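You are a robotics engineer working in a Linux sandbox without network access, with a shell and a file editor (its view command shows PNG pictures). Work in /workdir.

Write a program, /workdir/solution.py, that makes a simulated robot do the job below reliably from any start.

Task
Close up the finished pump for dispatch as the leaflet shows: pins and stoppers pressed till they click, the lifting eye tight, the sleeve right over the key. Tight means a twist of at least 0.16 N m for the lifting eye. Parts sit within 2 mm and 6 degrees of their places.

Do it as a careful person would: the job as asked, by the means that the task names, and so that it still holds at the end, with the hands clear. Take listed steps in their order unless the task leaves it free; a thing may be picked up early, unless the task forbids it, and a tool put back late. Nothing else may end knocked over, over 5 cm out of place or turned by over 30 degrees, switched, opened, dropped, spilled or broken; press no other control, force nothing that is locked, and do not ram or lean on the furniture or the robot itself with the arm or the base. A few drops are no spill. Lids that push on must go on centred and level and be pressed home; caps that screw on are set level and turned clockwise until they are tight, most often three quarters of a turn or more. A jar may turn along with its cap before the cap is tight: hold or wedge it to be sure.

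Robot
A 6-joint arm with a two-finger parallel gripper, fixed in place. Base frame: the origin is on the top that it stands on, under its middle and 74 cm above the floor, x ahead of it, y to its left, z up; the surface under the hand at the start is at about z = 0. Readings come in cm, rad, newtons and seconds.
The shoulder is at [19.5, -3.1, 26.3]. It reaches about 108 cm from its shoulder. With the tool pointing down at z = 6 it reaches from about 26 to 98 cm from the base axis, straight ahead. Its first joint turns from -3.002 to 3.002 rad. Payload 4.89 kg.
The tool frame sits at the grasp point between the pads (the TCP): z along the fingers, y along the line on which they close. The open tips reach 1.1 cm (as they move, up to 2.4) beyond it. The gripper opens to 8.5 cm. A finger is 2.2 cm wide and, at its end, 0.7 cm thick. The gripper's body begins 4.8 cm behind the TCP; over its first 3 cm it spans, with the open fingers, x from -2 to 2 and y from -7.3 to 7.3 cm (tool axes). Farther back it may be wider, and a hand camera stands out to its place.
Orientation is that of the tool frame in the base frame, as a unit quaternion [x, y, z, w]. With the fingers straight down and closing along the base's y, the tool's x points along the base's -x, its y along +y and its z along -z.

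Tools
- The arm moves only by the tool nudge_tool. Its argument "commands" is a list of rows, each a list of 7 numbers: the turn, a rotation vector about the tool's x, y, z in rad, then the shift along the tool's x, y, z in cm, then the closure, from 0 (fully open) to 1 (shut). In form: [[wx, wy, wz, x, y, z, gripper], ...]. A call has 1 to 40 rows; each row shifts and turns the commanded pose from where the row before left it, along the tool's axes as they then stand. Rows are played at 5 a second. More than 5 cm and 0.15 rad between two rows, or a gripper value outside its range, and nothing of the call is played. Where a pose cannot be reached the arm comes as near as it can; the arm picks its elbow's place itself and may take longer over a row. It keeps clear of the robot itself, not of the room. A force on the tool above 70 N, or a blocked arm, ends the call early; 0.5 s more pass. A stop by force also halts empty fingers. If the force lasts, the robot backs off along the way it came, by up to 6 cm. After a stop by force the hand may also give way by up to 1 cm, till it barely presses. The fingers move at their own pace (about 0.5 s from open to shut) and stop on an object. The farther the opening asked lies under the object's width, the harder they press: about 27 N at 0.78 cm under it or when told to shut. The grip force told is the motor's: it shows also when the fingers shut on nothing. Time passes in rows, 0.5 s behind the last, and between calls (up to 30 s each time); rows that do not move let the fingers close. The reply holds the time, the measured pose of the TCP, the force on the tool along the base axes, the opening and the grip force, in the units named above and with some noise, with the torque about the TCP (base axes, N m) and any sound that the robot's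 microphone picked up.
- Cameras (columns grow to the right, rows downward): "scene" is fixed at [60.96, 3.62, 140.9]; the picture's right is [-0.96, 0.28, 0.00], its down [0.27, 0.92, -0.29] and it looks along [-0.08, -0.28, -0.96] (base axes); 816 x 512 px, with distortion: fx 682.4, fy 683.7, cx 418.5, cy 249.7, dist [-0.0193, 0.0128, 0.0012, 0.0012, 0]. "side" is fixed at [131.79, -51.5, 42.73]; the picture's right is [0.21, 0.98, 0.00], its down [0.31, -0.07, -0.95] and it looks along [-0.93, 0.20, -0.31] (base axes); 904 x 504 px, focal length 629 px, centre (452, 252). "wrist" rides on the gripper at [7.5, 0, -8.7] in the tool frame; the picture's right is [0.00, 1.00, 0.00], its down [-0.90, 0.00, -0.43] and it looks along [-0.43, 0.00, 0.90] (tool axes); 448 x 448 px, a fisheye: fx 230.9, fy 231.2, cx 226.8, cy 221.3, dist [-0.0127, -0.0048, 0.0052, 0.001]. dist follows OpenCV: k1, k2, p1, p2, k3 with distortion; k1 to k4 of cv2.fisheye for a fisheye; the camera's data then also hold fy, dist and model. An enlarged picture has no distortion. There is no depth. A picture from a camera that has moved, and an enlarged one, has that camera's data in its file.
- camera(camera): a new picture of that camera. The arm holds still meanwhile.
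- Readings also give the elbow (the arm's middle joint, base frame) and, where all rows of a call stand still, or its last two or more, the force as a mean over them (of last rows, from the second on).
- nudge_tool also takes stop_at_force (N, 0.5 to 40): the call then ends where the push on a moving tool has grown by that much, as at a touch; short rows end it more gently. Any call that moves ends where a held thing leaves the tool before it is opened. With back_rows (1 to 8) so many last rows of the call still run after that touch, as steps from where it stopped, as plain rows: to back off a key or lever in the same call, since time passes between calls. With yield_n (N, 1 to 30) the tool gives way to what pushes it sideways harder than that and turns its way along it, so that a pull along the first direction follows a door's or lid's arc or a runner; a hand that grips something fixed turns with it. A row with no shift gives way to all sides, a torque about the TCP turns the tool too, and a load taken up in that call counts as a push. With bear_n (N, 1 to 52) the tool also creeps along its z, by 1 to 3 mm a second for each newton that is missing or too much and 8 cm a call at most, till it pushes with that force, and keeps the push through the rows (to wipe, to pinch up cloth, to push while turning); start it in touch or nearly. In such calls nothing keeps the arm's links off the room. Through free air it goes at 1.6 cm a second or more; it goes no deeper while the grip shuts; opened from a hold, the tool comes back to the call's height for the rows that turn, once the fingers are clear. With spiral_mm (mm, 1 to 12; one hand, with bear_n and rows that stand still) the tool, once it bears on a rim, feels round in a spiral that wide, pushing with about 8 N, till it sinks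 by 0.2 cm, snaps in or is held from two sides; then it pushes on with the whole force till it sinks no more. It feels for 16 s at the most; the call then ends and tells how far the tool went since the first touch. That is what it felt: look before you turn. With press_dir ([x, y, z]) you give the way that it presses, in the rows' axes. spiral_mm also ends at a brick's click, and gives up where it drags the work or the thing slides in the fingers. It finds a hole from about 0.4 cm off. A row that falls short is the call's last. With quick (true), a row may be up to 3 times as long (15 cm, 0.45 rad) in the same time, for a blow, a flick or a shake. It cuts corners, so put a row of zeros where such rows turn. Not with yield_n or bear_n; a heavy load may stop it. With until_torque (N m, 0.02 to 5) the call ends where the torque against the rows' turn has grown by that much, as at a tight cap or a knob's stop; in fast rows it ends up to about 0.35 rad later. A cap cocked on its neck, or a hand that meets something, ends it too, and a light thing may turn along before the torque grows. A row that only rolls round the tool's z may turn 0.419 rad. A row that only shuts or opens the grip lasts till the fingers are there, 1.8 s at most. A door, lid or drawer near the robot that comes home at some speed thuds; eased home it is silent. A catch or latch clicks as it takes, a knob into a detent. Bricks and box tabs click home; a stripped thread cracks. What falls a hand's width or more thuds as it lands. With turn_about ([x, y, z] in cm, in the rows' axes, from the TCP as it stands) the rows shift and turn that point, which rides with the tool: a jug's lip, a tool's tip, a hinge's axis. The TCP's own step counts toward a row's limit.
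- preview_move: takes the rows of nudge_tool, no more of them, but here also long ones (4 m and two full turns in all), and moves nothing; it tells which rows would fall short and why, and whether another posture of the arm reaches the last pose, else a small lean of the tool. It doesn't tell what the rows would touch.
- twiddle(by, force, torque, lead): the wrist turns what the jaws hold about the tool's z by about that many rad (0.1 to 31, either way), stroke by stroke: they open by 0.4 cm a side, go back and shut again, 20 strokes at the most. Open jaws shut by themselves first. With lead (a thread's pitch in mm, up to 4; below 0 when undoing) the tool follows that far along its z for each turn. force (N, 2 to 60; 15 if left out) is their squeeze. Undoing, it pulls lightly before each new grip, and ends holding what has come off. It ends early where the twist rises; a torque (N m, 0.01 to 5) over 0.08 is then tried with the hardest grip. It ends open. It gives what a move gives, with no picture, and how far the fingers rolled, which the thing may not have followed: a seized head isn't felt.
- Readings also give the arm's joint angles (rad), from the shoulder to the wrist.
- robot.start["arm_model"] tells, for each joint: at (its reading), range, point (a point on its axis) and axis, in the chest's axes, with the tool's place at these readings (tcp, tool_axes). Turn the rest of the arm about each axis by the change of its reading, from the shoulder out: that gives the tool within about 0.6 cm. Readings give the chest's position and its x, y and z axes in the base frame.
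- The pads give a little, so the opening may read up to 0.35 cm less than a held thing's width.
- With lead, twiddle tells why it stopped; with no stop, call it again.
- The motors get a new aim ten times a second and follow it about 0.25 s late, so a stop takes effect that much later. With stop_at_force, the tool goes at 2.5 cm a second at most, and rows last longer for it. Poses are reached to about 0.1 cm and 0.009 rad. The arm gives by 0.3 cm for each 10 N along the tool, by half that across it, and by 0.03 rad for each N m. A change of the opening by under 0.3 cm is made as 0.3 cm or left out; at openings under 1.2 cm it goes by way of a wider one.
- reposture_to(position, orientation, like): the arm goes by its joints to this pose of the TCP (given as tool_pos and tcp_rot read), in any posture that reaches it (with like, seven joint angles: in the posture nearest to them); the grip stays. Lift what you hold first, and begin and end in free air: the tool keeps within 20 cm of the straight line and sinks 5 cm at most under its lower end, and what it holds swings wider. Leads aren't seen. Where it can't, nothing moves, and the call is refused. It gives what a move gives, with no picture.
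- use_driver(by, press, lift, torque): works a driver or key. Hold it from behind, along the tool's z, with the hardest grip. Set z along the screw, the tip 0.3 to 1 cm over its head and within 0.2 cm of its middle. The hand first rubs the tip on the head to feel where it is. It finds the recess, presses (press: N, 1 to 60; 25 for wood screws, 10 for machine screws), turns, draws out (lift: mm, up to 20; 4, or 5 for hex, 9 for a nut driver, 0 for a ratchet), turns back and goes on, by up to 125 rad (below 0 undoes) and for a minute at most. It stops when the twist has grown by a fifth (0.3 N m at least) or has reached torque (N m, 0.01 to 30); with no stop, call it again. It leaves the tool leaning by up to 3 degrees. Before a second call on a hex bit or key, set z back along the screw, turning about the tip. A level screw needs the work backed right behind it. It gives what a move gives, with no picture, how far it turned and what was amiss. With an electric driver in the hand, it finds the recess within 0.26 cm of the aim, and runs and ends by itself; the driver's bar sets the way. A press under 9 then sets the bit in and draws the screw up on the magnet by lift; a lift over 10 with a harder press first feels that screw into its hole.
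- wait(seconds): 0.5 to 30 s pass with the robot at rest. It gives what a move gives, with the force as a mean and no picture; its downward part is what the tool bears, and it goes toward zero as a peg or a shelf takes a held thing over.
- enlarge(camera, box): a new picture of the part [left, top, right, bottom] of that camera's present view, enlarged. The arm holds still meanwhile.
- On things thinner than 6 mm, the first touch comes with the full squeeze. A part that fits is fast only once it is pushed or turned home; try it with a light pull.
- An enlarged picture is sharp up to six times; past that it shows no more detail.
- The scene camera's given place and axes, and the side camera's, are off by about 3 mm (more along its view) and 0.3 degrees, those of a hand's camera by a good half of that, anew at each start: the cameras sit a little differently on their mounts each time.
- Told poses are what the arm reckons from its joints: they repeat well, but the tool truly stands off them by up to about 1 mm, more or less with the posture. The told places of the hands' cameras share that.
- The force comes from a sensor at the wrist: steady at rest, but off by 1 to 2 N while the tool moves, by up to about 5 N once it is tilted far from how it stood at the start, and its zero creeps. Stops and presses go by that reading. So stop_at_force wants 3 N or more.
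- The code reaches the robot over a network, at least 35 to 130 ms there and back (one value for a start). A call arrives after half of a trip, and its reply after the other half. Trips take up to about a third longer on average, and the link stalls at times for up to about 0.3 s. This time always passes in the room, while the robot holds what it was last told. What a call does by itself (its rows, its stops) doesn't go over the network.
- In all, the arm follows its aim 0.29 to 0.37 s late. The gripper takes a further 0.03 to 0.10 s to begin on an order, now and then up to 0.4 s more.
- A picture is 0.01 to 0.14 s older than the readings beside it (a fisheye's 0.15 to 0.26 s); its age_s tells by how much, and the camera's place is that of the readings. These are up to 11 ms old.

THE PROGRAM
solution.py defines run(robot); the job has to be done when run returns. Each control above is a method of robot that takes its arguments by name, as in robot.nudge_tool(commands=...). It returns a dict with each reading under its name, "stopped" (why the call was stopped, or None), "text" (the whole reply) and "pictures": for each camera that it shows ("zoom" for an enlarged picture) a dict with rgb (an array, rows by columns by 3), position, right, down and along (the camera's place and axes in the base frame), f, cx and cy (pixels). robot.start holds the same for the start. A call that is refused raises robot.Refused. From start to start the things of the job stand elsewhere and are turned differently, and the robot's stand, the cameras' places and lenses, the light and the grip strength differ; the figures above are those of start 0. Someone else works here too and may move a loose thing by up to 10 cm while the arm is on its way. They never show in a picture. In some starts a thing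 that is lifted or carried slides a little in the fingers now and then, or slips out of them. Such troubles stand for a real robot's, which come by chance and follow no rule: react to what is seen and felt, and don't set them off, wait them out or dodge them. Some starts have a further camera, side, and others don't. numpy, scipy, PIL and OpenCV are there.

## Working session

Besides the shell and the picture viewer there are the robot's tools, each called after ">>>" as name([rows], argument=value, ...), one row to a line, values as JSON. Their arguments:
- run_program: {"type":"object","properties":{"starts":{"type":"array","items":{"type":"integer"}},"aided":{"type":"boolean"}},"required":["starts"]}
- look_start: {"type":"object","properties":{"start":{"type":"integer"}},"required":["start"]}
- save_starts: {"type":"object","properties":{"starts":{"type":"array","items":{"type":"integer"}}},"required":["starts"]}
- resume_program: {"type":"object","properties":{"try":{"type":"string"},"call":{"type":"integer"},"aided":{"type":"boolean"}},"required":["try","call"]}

Start 0 reads:
t: 0.0
tool_pos: [9.57, -45.06, 34.42]
tcp_rot: [0.0, 1.0, 0.0, 0.0]
ft_force: [0.0, 0.0, 0.0]
torque: [0.0, 0.0, 0.0]
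gripper_width: 8.52
gripper_force: 0.1
joint angles: [-1.792, -0.112, 0.0, 1.939, 1.827, 1.571, -1.794]
elbow: [7.71, 4.5, 68.51]
chest position: [-0.01, 0.01, 26.28]
chest axes: [[1.0, 0.0, 0.0], [0.0, 1.0, 0.0], [0.0, 0.0, 1.0]]
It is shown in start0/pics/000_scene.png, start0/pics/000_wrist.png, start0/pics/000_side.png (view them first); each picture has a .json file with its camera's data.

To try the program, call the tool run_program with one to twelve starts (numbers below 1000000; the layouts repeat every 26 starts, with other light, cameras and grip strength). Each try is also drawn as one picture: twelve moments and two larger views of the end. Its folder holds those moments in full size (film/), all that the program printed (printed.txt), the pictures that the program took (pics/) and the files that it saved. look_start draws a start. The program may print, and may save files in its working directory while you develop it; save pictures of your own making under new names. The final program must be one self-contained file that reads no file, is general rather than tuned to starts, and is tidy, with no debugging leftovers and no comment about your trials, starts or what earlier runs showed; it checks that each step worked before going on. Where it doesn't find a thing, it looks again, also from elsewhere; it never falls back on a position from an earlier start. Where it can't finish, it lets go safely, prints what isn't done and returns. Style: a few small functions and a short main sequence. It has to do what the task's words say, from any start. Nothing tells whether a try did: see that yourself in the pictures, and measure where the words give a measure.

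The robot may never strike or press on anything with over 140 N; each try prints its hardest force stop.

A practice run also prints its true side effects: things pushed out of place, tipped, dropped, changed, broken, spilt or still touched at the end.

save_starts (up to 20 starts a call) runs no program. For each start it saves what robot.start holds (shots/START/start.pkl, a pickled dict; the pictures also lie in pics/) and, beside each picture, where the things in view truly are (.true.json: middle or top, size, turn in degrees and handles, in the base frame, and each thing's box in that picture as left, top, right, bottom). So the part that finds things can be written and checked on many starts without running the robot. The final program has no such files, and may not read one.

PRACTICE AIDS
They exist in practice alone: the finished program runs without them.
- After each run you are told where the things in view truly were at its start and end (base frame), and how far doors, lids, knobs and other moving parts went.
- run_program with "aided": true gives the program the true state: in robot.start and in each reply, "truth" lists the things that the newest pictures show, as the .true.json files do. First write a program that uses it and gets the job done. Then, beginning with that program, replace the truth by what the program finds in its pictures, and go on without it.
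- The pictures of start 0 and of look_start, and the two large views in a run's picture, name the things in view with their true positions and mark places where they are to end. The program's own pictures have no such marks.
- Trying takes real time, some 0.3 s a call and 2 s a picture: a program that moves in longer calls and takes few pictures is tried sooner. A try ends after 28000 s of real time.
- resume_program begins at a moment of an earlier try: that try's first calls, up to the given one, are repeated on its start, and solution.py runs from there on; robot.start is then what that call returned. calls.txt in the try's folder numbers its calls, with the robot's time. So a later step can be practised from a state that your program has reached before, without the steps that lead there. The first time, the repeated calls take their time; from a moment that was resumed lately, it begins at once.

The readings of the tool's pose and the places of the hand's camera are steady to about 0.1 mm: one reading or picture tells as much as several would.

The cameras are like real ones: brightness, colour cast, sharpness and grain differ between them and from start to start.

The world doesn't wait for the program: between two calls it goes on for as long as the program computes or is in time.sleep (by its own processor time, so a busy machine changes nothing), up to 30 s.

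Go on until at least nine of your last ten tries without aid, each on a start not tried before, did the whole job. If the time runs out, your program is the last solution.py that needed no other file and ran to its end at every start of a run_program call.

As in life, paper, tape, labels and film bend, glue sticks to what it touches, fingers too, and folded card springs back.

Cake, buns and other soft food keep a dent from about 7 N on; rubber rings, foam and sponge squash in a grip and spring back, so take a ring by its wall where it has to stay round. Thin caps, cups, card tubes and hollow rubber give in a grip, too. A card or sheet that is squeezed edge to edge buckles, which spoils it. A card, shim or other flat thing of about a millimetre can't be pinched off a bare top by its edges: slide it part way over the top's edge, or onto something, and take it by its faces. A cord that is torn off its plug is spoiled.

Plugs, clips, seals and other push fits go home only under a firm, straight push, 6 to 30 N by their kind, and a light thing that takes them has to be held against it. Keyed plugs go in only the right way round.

```bash
cd /workdir; ls -laR . | head -50; cat start0/pics/*.json; nproc; free -g; python3 -c "import cv2, scipy, numpy; print(cv2.__version__, scipy.__version__, numpy.__version__)"
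```

```text
.:
total 16
drwxr-xr-x  4 agent agent 4096 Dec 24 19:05 .
drwxr-xr-x 22 root  root  4096 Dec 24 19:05 ..
drwxr-xr-x  2 agent agent 4096 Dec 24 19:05 pics
drwxr-xr-x  3 agent agent 4096 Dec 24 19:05 start0

./pics:
total 8
drwxr-xr-x 2 agent agent 4096 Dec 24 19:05 .
drwxr-xr-x 4 agent agent 4096 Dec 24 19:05 ..

./start0:
total 12
drwxr-xr-x 3 agent agent 4096 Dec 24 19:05 .
drwxr-xr-x 4 agent agent 4096 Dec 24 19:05 ..
drwxr-xr-x 2 agent agent 4096 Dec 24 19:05 pics

./start0/pics:
total 1472
drwxr-xr-x 2 agent agent   4096 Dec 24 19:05 .
drwxr-xr-x 3 agent agent   4096 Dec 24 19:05 ..
-rw-r--r-- 1 agent agent    271 Jan  1  1970 000_scene.json
-rw-r--r-- 1 agent agent 582336 Jan  1  1970 000_scene.png
-rw-r--r-- 1 agent agent    193 Jan  1  1970 000_side.json
-rw-r--r-- 1 agent agent 633455 Jan  1  1970 000_side.png
-rw-r--r-- 1 agent agent    269 Jan  1  1970 000_wrist.json
-rw-r--r-- 1 agent agent 262953 Jan  1  1970 000_wrist.png
{"position": [60.96, 3.62, 140.9], "right": [-0.9597, 0.281, 0.0], "down": [0.2689, 0.9183, -0.2906], "along": [-0.0817, -0.2789, -0.9568], "f": 682.4, "cx": 418.5, "cy": 249.7, "fy": 683.7, "dist": [-0.0193, 0.0128, 0.0012, 0.0012, 0], "model": "radial", "age_s": 0.046}{"position": [131.79, -51.5, 42.73], "right": [0.2072, 0.9783, 0.0], "down": [0.307, -0.065, -0.9495], "along": [-0.9289, 0.1967, -0.3138], "f": 629.1, "cx": 452.0, "cy": 252.0, "age_s": 0.019}{"position": [2.04, -45.08, 43.11], "right": [-0.0009, 1.0, -0.0002], "down": [0.9028, 0.0009, 0.4301], "along": [0.4301, 0.0003, -0.9028], "f": 230.9, "cx": 226.8, "cy": 221.3, "fy": 231.2, "dist": [-0.0127, -0.0048, 0.0052, 0.001], "model": "fisheye", "age_s": 0.184}2
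               total        used        free      shared  buff/cache   available
Mem:               3           0           3           0           0           3
Swap:              0           0           0
4.12.0 1.16.1 2.3.5
```

View /workdir/start0/pics/000_scene.png

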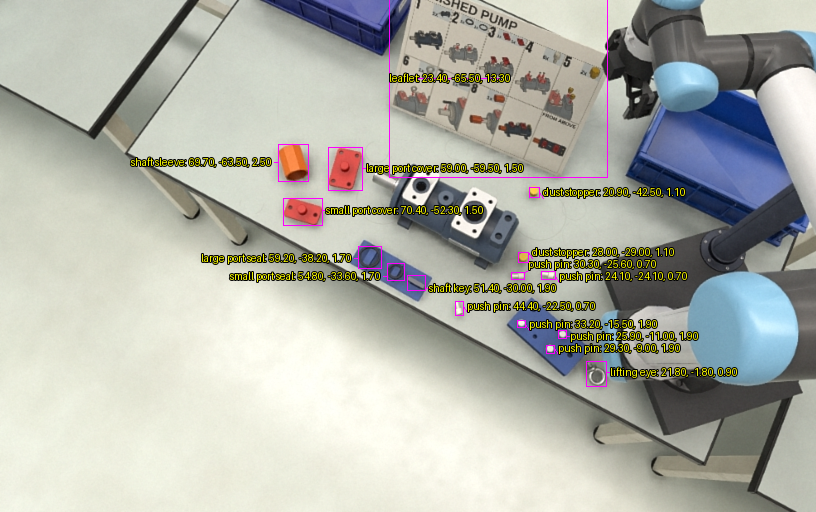

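View /workdir/start0/pics/000_wrist.png

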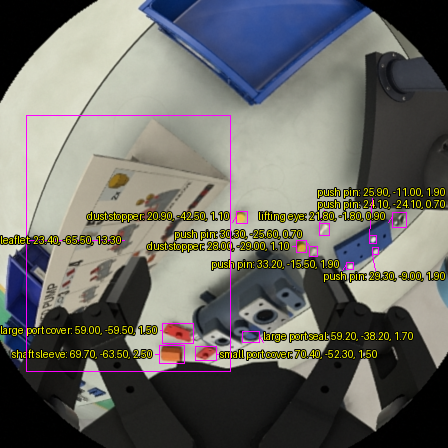

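View /workdir/start0/pics/000_side.png

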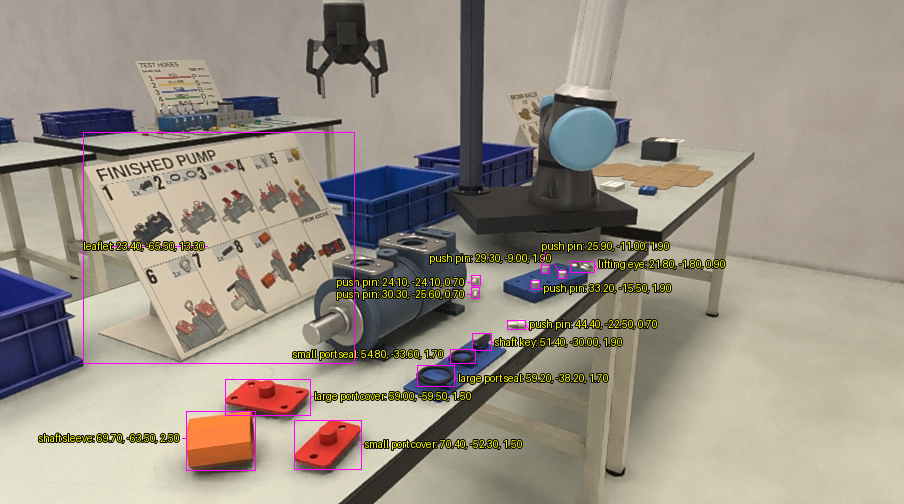

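>>> save_starts(starts=[0,1,2,3,4,5,6,7,8,9,10,11,12,13,14,15,16,17,18,19])

```text
shots/0: start.pkl, pics/000_scene.true.json, pics/000_wrist.true.json, pics/000_side.true.json
shots/1: start.pkl, pics/000_scene.true.json, pics/000_wrist.true.json, pics/000_side.true.json
shots/2: start.pkl, pics/000_scene.true.json, pics/000_wrist.true.json, pics/000_side.true.json
shots/3: start.pkl, pics/000_scene.true.json, pics/000_wrist.true.json, pics/000_side.true.json
shots/4: start.pkl, pics/000_scene.true.json, pics/000_wrist.true.json, pics/000_side.true.json
shots/5: start.pkl, pics/000_scene.true.json, pics/000_wrist.true.json, pics/000_side.true.json
shots/6: start.pkl, pics/000_scene.true.json, pics/000_wrist.true.json, pics/000_side.true.json
shots/7: start.pkl, pics/000_scene.true.json, pics/000_wrist.true.json, pics/000_side.true.json
shots/8: start.pkl, pics/000_scene.true.json, pics/000_wrist.true.json, pics/000_side.true.json
shots/9: start.pkl, pics/000_scene.true.json, pics/000_wrist.true.json, pics/000_side.true.json
shots/10: start.pkl, pics/000_scene.true.json, pics/000_wrist.true.json, pics/000_side.true.json
shots/11: start.pkl, pics/000_scene.true.json, pics/000_wrist.true.json, pics/000_side.true.json
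shots/12: start.pkl, pics/000_scene.true.json, pics/000_wrist.true.json, pics/000_side.true.json
shots/13: start.pkl, pics/000_scene.true.json, pics/000_wrist.true.json, pics/000_side.true.json
shots/14: start.pkl, pics/000_scene.true.json, pics/000_wrist.true.json, pics/000_side.true.json
shots/15: start.pkl, pics/000_scene.true.json, pics/000_wrist.true.json, pics/000_side.true.json
shots/16: start.pkl, pics/000_scene.true.json, pics/000_wrist.true.json, pics/000_side.true.json
shots/17: start.pkl, pics/000_scene.true.json, pics/000_wrist.true.json, pics/000_side.true.json
shots/18: start.pkl, pics/000_scene.true.json, pics/000_wrist.true.json, pics/000_side.true.json
shots/19: start.pkl, pics/000_scene.true.json, pics/000_wrist.true.json, pics/000_side.true.json
```

>>> save_starts(starts=[20,21,22,23,24,25])

```text
shots/20: start.pkl, pics/000_scene.true.json, pics/000_wrist.true.json, pics/000_side.true.json
shots/21: start.pkl, pics/000_scene.true.json, pics/000_wrist.true.json, pics/000_side.true.json
shots/22: start.pkl, pics/000_scene.true.json, pics/000_wrist.true.json, pics/000_side.true.json
shots/23: start.pkl, pics/000_scene.true.json, pics/000_wrist.true.json, pics/000_side.true.json
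shots/24: start.pkl, pics/000_scene.true.json, pics/000_wrist.true.json, pics/000_side.true.json
shots/25: start.pkl, pics/000_scene.true.json, pics/000_wrist.true.json, pics/000_side.true.json
```

```bash
cd /workdir; ls shots/0 shots/0/pics; cat shots/0/pics/000_scene.true.json; python3 -c "
import pickle
d=pickle.load(open('shots/0/start.pkl','rb'))
for k,v in d.items():
    if k=='pictures':
        for c,p in v.items(): print(c,{a:(b.shape if hasattr(b,'shape') else b) for a,b in p.items()})
    else: print(k,v)
"
```

```text
shots/0:
pics
start.pkl

shots/0/pics:
000_scene.json
000_scene.png
000_scene.true.json
000_side.json
000_side.png
000_side.true.json
000_wrist.json
000_wrist.png
000_wrist.true.json
{"time_s": 0.0, "things": [{"name": "large port seal", "centre": [59.2, -38.2, 1.7], "size": [4.7, 4.7, 0.5], "yaw": 134.0, "tilt": 0, "foot_top_z": [1.4, 1.9], "box": [358, 246, 381, 268]}, {"name": "large port cover", "centre": [59.0, -59.5, 1.5], "size": [5.6, 9.2, 2.9], "yaw": -29.0, "tilt": 0, "foot_top_z": [0.0, 2.9], "box": [328, 147, 362, 190]}, {"name": "small port seal", "centre": [54.8, -33.6, 1.7], "size": [3.4, 3.4, 0.5], "yaw": 134.0, "tilt": 0, "foot_top_z": [1.4, 1.9], "box": [387, 263, 404, 280]}, {"name": "small port cover", "centre": [70.4, -52.3, 1.5], "size": [4.4, 7.8, 2.9], "yaw": -124.0, "tilt": 0, "foot_top_z": [0.0, 2.9], "box": [283, 198, 322, 225]}, {"name": "shaft key", "centre": [51.4, -30.0, 1.9], "size": [4.0, 1.0, 0.9], "yaw": 134.0, "tilt": 0, "foot_top_z": [1.4, 2.3], "box": [407, 275, 425, 290]}, {"name": "shaft sleeve", "centre": [69.7, -63.5, 2.5], "size": [6.3, 5.0, 5.0], "yaw": 92.0, "tilt": 0, "foot_top_z": [0.0, 5.0], "box": [278, 144, 308, 181]}, {"name": "push pin", "centre": [33.2, -15.5, 1.9], "size": [1.4, 1.4, 2.8],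 "yaw": 120.0, "tilt": 0, "foot_top_z": [0.5, 3.3], "box": [517, 320, 525, 327]}, {"name": "push pin", "centre": [44.4, -22.5, 0.7], "size": [1.4, 1.4, 2.8], "yaw": 177.0, "tilt": 90, "foot_top_z": [-0.2, 1.5], "box": [455, 301, 463, 315]}, {"name": "push pin", "centre": [29.3, -9.0, 1.9], "size": [1.4, 1.4, 2.8], "yaw": 120.0, "tilt": 0, "foot_top_z": [0.5, 3.3], "box": [546, 345, 554, 353]}, {"name": "push pin", "centre": [30.3, -25.6, 0.7], "size": [1.4, 1.4, 2.8], "yaw": -105.0, "tilt": 90, "foot_top_z": [-0.2, 1.5], "box": [511, 272, 524, 279]}, {"name": "push pin", "centre": [24.1, -24.1, 0.7], "size": [1.4, 1.4, 2.8], "yaw": -118.0, "tilt": 90, "foot_top_z": [-0.2, 1.5], "box": [541, 271, 555, 279]}, {"name": "push pin", "centre": [25.9, -11.0, 1.9], "size": [1.4, 1.4, 2.8], "yaw": 120.0, "tilt": 0, "foot_top_z": [0.5, 3.3], "box": [558, 330, 566, 338]}, {"name": "dust stopper", "centre": [20.9, -42.5, 1.1], "size": [2.0, 2.0, 2.2], "yaw": 18.0, "tilt": 0, "foot_top_z": [0.0, 2.2], "box": [529, 187, 539, 197]}, {"name": "dust stopper", "centre": [28.0, -29.0, 1.1], "size": [2.0, 2.0, 2.2], "yaw": -142.0, "tilt": 0, "foot_top_z": [0.0, 2.2], "box": [518, 252, 528, 262]}, {"name": "lifting eye", "centre": [21.8, -1.8, 0.9], "size": [4.1, 2.4, 5.4], "yaw": 16.0, "tilt": 103, "foot_top_z": [-0.9, 2.7], "box": [586, 361, 606, 386]}, {"name": "leaflet", "centre": [23.4, -65.5, 13.3], "size": [42.0, 19.3, 26.5], "yaw": 139.0, "tilt": 0, "foot_top_z": [0.0, 26.5], "box": [389, -15, 607, 177]}]}stopped None
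text t: 0.0
tool_pos: [9.57, -45.06, 34.42]
tcp_rot: [0.0, 1.0, 0.0, 0.0]
ft_force: [0.0, 0.0, 0.0]
torque: [0.0, 0.0, 0.0]
gripper_width: 8.52
gripper_force: 0.1
joint angles: [-1.792, -0.112, 0.0, 1.939, 1.827, 1.571, -1.794]
elbow: [7.71, 4.5, 68.51]
chest position: [-0.01, 0.01, 26.28]
chest axes: [[1.0, 0.0, 0.0], [0.0, 1.0, 0.0], [0.0, 0.0, 1.0]]
t 0.0
tool_pos [9.57, -45.06, 34.42]
tcp_rot [0.0, 1.0, 0.0, 0.0]
ft_force [0.0, 0.0, 0.0]
torque [0.0, 0.0, 0.0]
gripper_width 8.52
gripper_force 0.1
joint angles [-1.792, -0.112, 0.0, 1.939, 1.827, 1.571, -1.794]
elbow [7.71, 4.5, 68.51]
chest position [-0.01, 0.01, 26.28]
chest axes [[1.0, 0.0, 0.0], [0.0, 1.0, 0.0], [0.0, 0.0, 1.0]]
scene {'position': (3,), 'right': (3,), 'down': (3,), 'along': (3,), 'f': 682.4, 'cx': 418.5, 'cy': 249.7, 'fy': 683.7, 'dist': (5,), 'model': 'radial', 'age_s': 0.046, 'rgb': (512, 816, 3)}
wrist {'position': (3,), 'right': (3,), 'down': (3,), 'along': (3,), 'f': 230.9, 'cx': 226.8, 'cy': 221.3, 'fy': 231.2, 'dist': (4,), 'model': 'fisheye', 'age_s': 0.184, 'rgb': (448, 448, 3)}
side {'position': (3,), 'right': (3,), 'down': (3,), 'along': (3,), 'f': 629.1, 'cx': 452.0, 'cy': 252.0, 'age_s': 0.019, 'rgb': (504, 904, 3)}
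arm_model {'at': [-1.79315, -0.1124, 0.0, 1.93924, 1.82753, 1.5701, -1.7935], 'range': [[-2.96706, 2.96706], [-1.65806, 1.95477], [0.0, 0.0], [0.03491, 2.86234], [-1.15192, 4.76475], [-2.96706, 2.96706], [-3.05433, 3.05433]], 'point': [[6.0, 0.0, 0.0], [19.46, -3.04, 0.0], [19.46, -3.04, 0.0], [7.73, 4.5, 42.24], [-0.63, -32.49, 32.31], [11.76, -35.29, 32.31], [9.56, -45.05, 22.31]], 'axis': [[0.0, 0.0, 1.0], [0.9754, -0.2206, 0.0], [0.0, 0.0, 0.0], [0.9754, -0.2206, 0.0], [-0.9754, 0.2206, 0.0], [0.2206, 0.9754, -0.0007], [0.0005, -0.0008, -1.0]], 'slides': [False, False, False, False, False, False, False], 'tcp': [9.56, -45.06, 8.11], 'tool_axes': [[-1.0, -0.0002, -0.0005], [-0.0002, 1.0, -0.0008], [0.0005, -0.0008, -1.0]]}
```

```bash
cd /workdir; cat > tools.py <<'E'
import pickle, json, numpy as np, cv2
def load(s): return pickle.load(open(f'/workdir/shots/{s}/start.pkl','rb'))
def truth(s,c='scene'): return json.load(open(f'/workdir/shots/{s}/pics/000_{c}.true.json'))['things']
def sheet(ims,cols,path):
    h=max(i.shape[0] for i in ims); w=max(i.shape[1] for i in ims)
    rows=(len(ims)+cols-1)//cols
    out=np.zeros((rows*h,cols*w,3),np.uint8)
    for k,i in enumerate(ims):
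        out[k//cols*h:k//cols*h+i.shape[0],k%cols*w:k%cols*w+i.shape[1]]=i
    cv2.imwrite(path,out[...,::-1])
E
mkdir -p v; python3 -c "
from tools import *
for b in range(0,26,6):
    ims=[]
    for s in range(b,min(b+6,26)):
        d=load(s); im=d['pictures']['scene']['rgb'].copy(); cv2.putText(im,str(s),(10,30),0,1,(255,0,0),2); ims.append(im)
    sheet(ims,2,f'v/sc{b}.png')
for s in range(26):
    d=load(s); print(s,list(d['pictures']),d['tool_pos'],d['tcp_rot'],d['pictures']['scene']['position'],d['pictures']['scene']['f'],d['chest position'], d['pictures']['wrist']['f'])
"
```

```text
0 ['scene', 'wrist', 'side'] [9.57, -45.06, 34.42] [0.0, 1.0, 0.0, 0.0] [ 60.96   3.62 140.9 ] 682.4 [-0.01, 0.01, 26.28] 230.9
1 ['scene', 'wrist', 'side'] [33.93, -28.11, 35.83] [0.001, 1.0, 0.0, 0.0] [ 58.71 -21.53 106.1 ] 554.9 [-0.02, 0.01, 26.28] 230.9
2 ['scene', 'wrist', 'side'] [-13.17, 47.15, 35.47] [0.0, 1.0, 0.0, -0.001] [-12.59  77.63 102.61] 586.5 [-0.01, 0.01, 26.28] 230.9
3 ['scene', 'wrist', 'side'] [49.88, -12.98, 30.24] [0.0, 1.0, 0.0, 0.0] [ 70.22  12.8  107.95] 486.3 [-0.03, 0.01, 26.28] 230.9
4 ['scene', 'wrist', 'side'] [32.25, -55.17, 37.99] [0.0, 1.0, 0.0, 0.0] [ 55.17  -6.9  108.17] 594.4 [0.0, -0.01, 26.31] 230.9
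5 ['scene', 'wrist', 'side'] [49.62, 6.15, 32.71] [0.0, 1.0, 0.0, 0.0] [ 81.81 -33.59 106.4 ] 538.9 [0.0, 0.02, 26.29] 230.9
6 ['scene', 'wrist', 'side'] [48.34, 12.9, 37.86] [-0.001, 1.0, -0.001, 0.001] [ 94.99 -39.32 104.95] 517.7 [0.02, -0.01, 26.3] 230.9
7 ['scene', 'wrist', 'side'] [37.77, -39.66, 32.56] [-0.001, 1.0, -0.001, 0.0] [ 77.25 -20.64 103.23] 556.6 [0.01, -0.0, 26.31] 230.9
8 ['scene', 'wrist', 'side'] [11.07, -53.63, 35.34] [0.0, 1.0, 0.0, 0.0] [ 33.4  -47.07 107.12] 489.0 [-0.0, 0.0, 26.28] 230.9
9 ['scene', 'wrist', 'side'] [49.31, 16.06, 30.89] [0.0, 1.0, 0.0, 0.0] [ 56.47 -48.43 108.01] 577.5 [-0.0, 0.01, 26.3] 230.9
10 ['scene', 'wrist', 'side'] [49.61, -12.86, 40.03] [0.0, 1.0, 0.001, 0.0] [ 74.4  -39.21 101.72] 593.2 [-0.01, -0.0, 26.3] 230.9
11 ['scene', 'wrist', 'side'] [26.21, -47.65, 33.91] [0.0, 1.0, 0.0, 0.0] [ 70.4  -24.23 106.21] 681.0 [0.01, 0.01, 26.31] 230.9
12 ['scene', 'wrist', 'side'] [55.82, -31.3, 30.33] [0.0, 1.0, 0.0, 0.0] [ 92.24  28.88 135.49] 682.4 [0.01, -0.01, 26.31] 230.9
13 ['scene', 'wrist', 'side'] [52.47, -24.54, 37.43] [-0.001, 1.0, -0.001, 0.0] [ 26.07 -60.28 108.65] 574.4 [-0.01, 0.0, 26.3] 230.9
14 ['scene', 'wrist', 'side'] [52.5, 30.1, 30.66] [0.0, 1.0, 0.0, 0.0] [ 75.03 -14.78 112.78] 487.2 [-0.01, -0.02, 26.31] 230.9
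15 ['scene', 'wrist', 'side'] [54.96, -3.67, 30.53] [-0.001, 1.0, 0.0, 0.001] [ 89.8  -25.74 108.51] 443.9 [-0.01, -0.01, 26.32] 230.9
16 ['scene', 'wrist', 'side'] [47.22, 34.63, 31.87] [0.0, 1.0, 0.001, 0.0] [ 78.72   6.25 111.53] 541.2 [0.01, -0.0, 26.29] 230.9
17 ['scene', 'wrist', 'side'] [52.74, -32.06, 36.45] [0.0, 1.0, 0.0, 0.0] [ 33.46 -67.49 110.42] 584.7 [0.0, 0.01, 26.3] 230.9
18 ['scene', 'wrist', 'side'] [46.88, -43.65, 38.46] [0.0, 1.0, 0.0, 0.0] [ 49.32 -35.17 111.43] 627.3 [0.0, 0.01, 26.3] 230.9
19 ['scene', 'wrist', 'side'] [49.22, 22.91, 33.6] [0.0, 1.0, 0.0, 0.001] [ 66.8  -35.59 108.74] 540.7 [0.01, 0.01, 26.3] 230.9
20 ['scene', 'wrist', 'side'] [60.47, 5.12, 34.59] [0.0, 1.0, 0.0, 0.0] [ 83.97 -17.66 141.92] 682.4 [-0.01, 0.01, 26.29] 230.9
21 ['scene', 'wrist', 'side'] [29.7, -36.53, 32.62] [0.0, 1.0, 0.0, 0.0] [ 64.14 -28.08 110.05] 556.6 [-0.0, 0.01, 26.3] 230.9
22 ['scene', 'wrist', 'side'] [40.91, -27.58, 39.05] [0.0, 1.0, 0.0, 0.0] [ 86.89 -42.61 106.69] 513.0 [-0.01, 0.0, 26.32] 230.9
23 ['scene', 'wrist', 'side'] [60.47, -7.64, 32.56] [-0.001, 1.0, 0.0, 0.001] [ 56.61  29.61 143.57] 682.4 [0.02, -0.01, 26.3] 230.9
24 ['scene', 'wrist', 'side'] [-2.99, 58.16, 30.01] [0.0, 1.0, 0.0, 0.0] [ 52.98  33.63 107.79] 536.2 [0.01, 0.01, 26.29] 230.9
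25 ['scene', 'wrist', 'side'] [54.93, 28.23, 36.89] [0.0, 1.0, 0.0, 0.001] [ 46.69  32.13 108.85] 602.4 [0.01, 0.01, 26.3] 230.9
```

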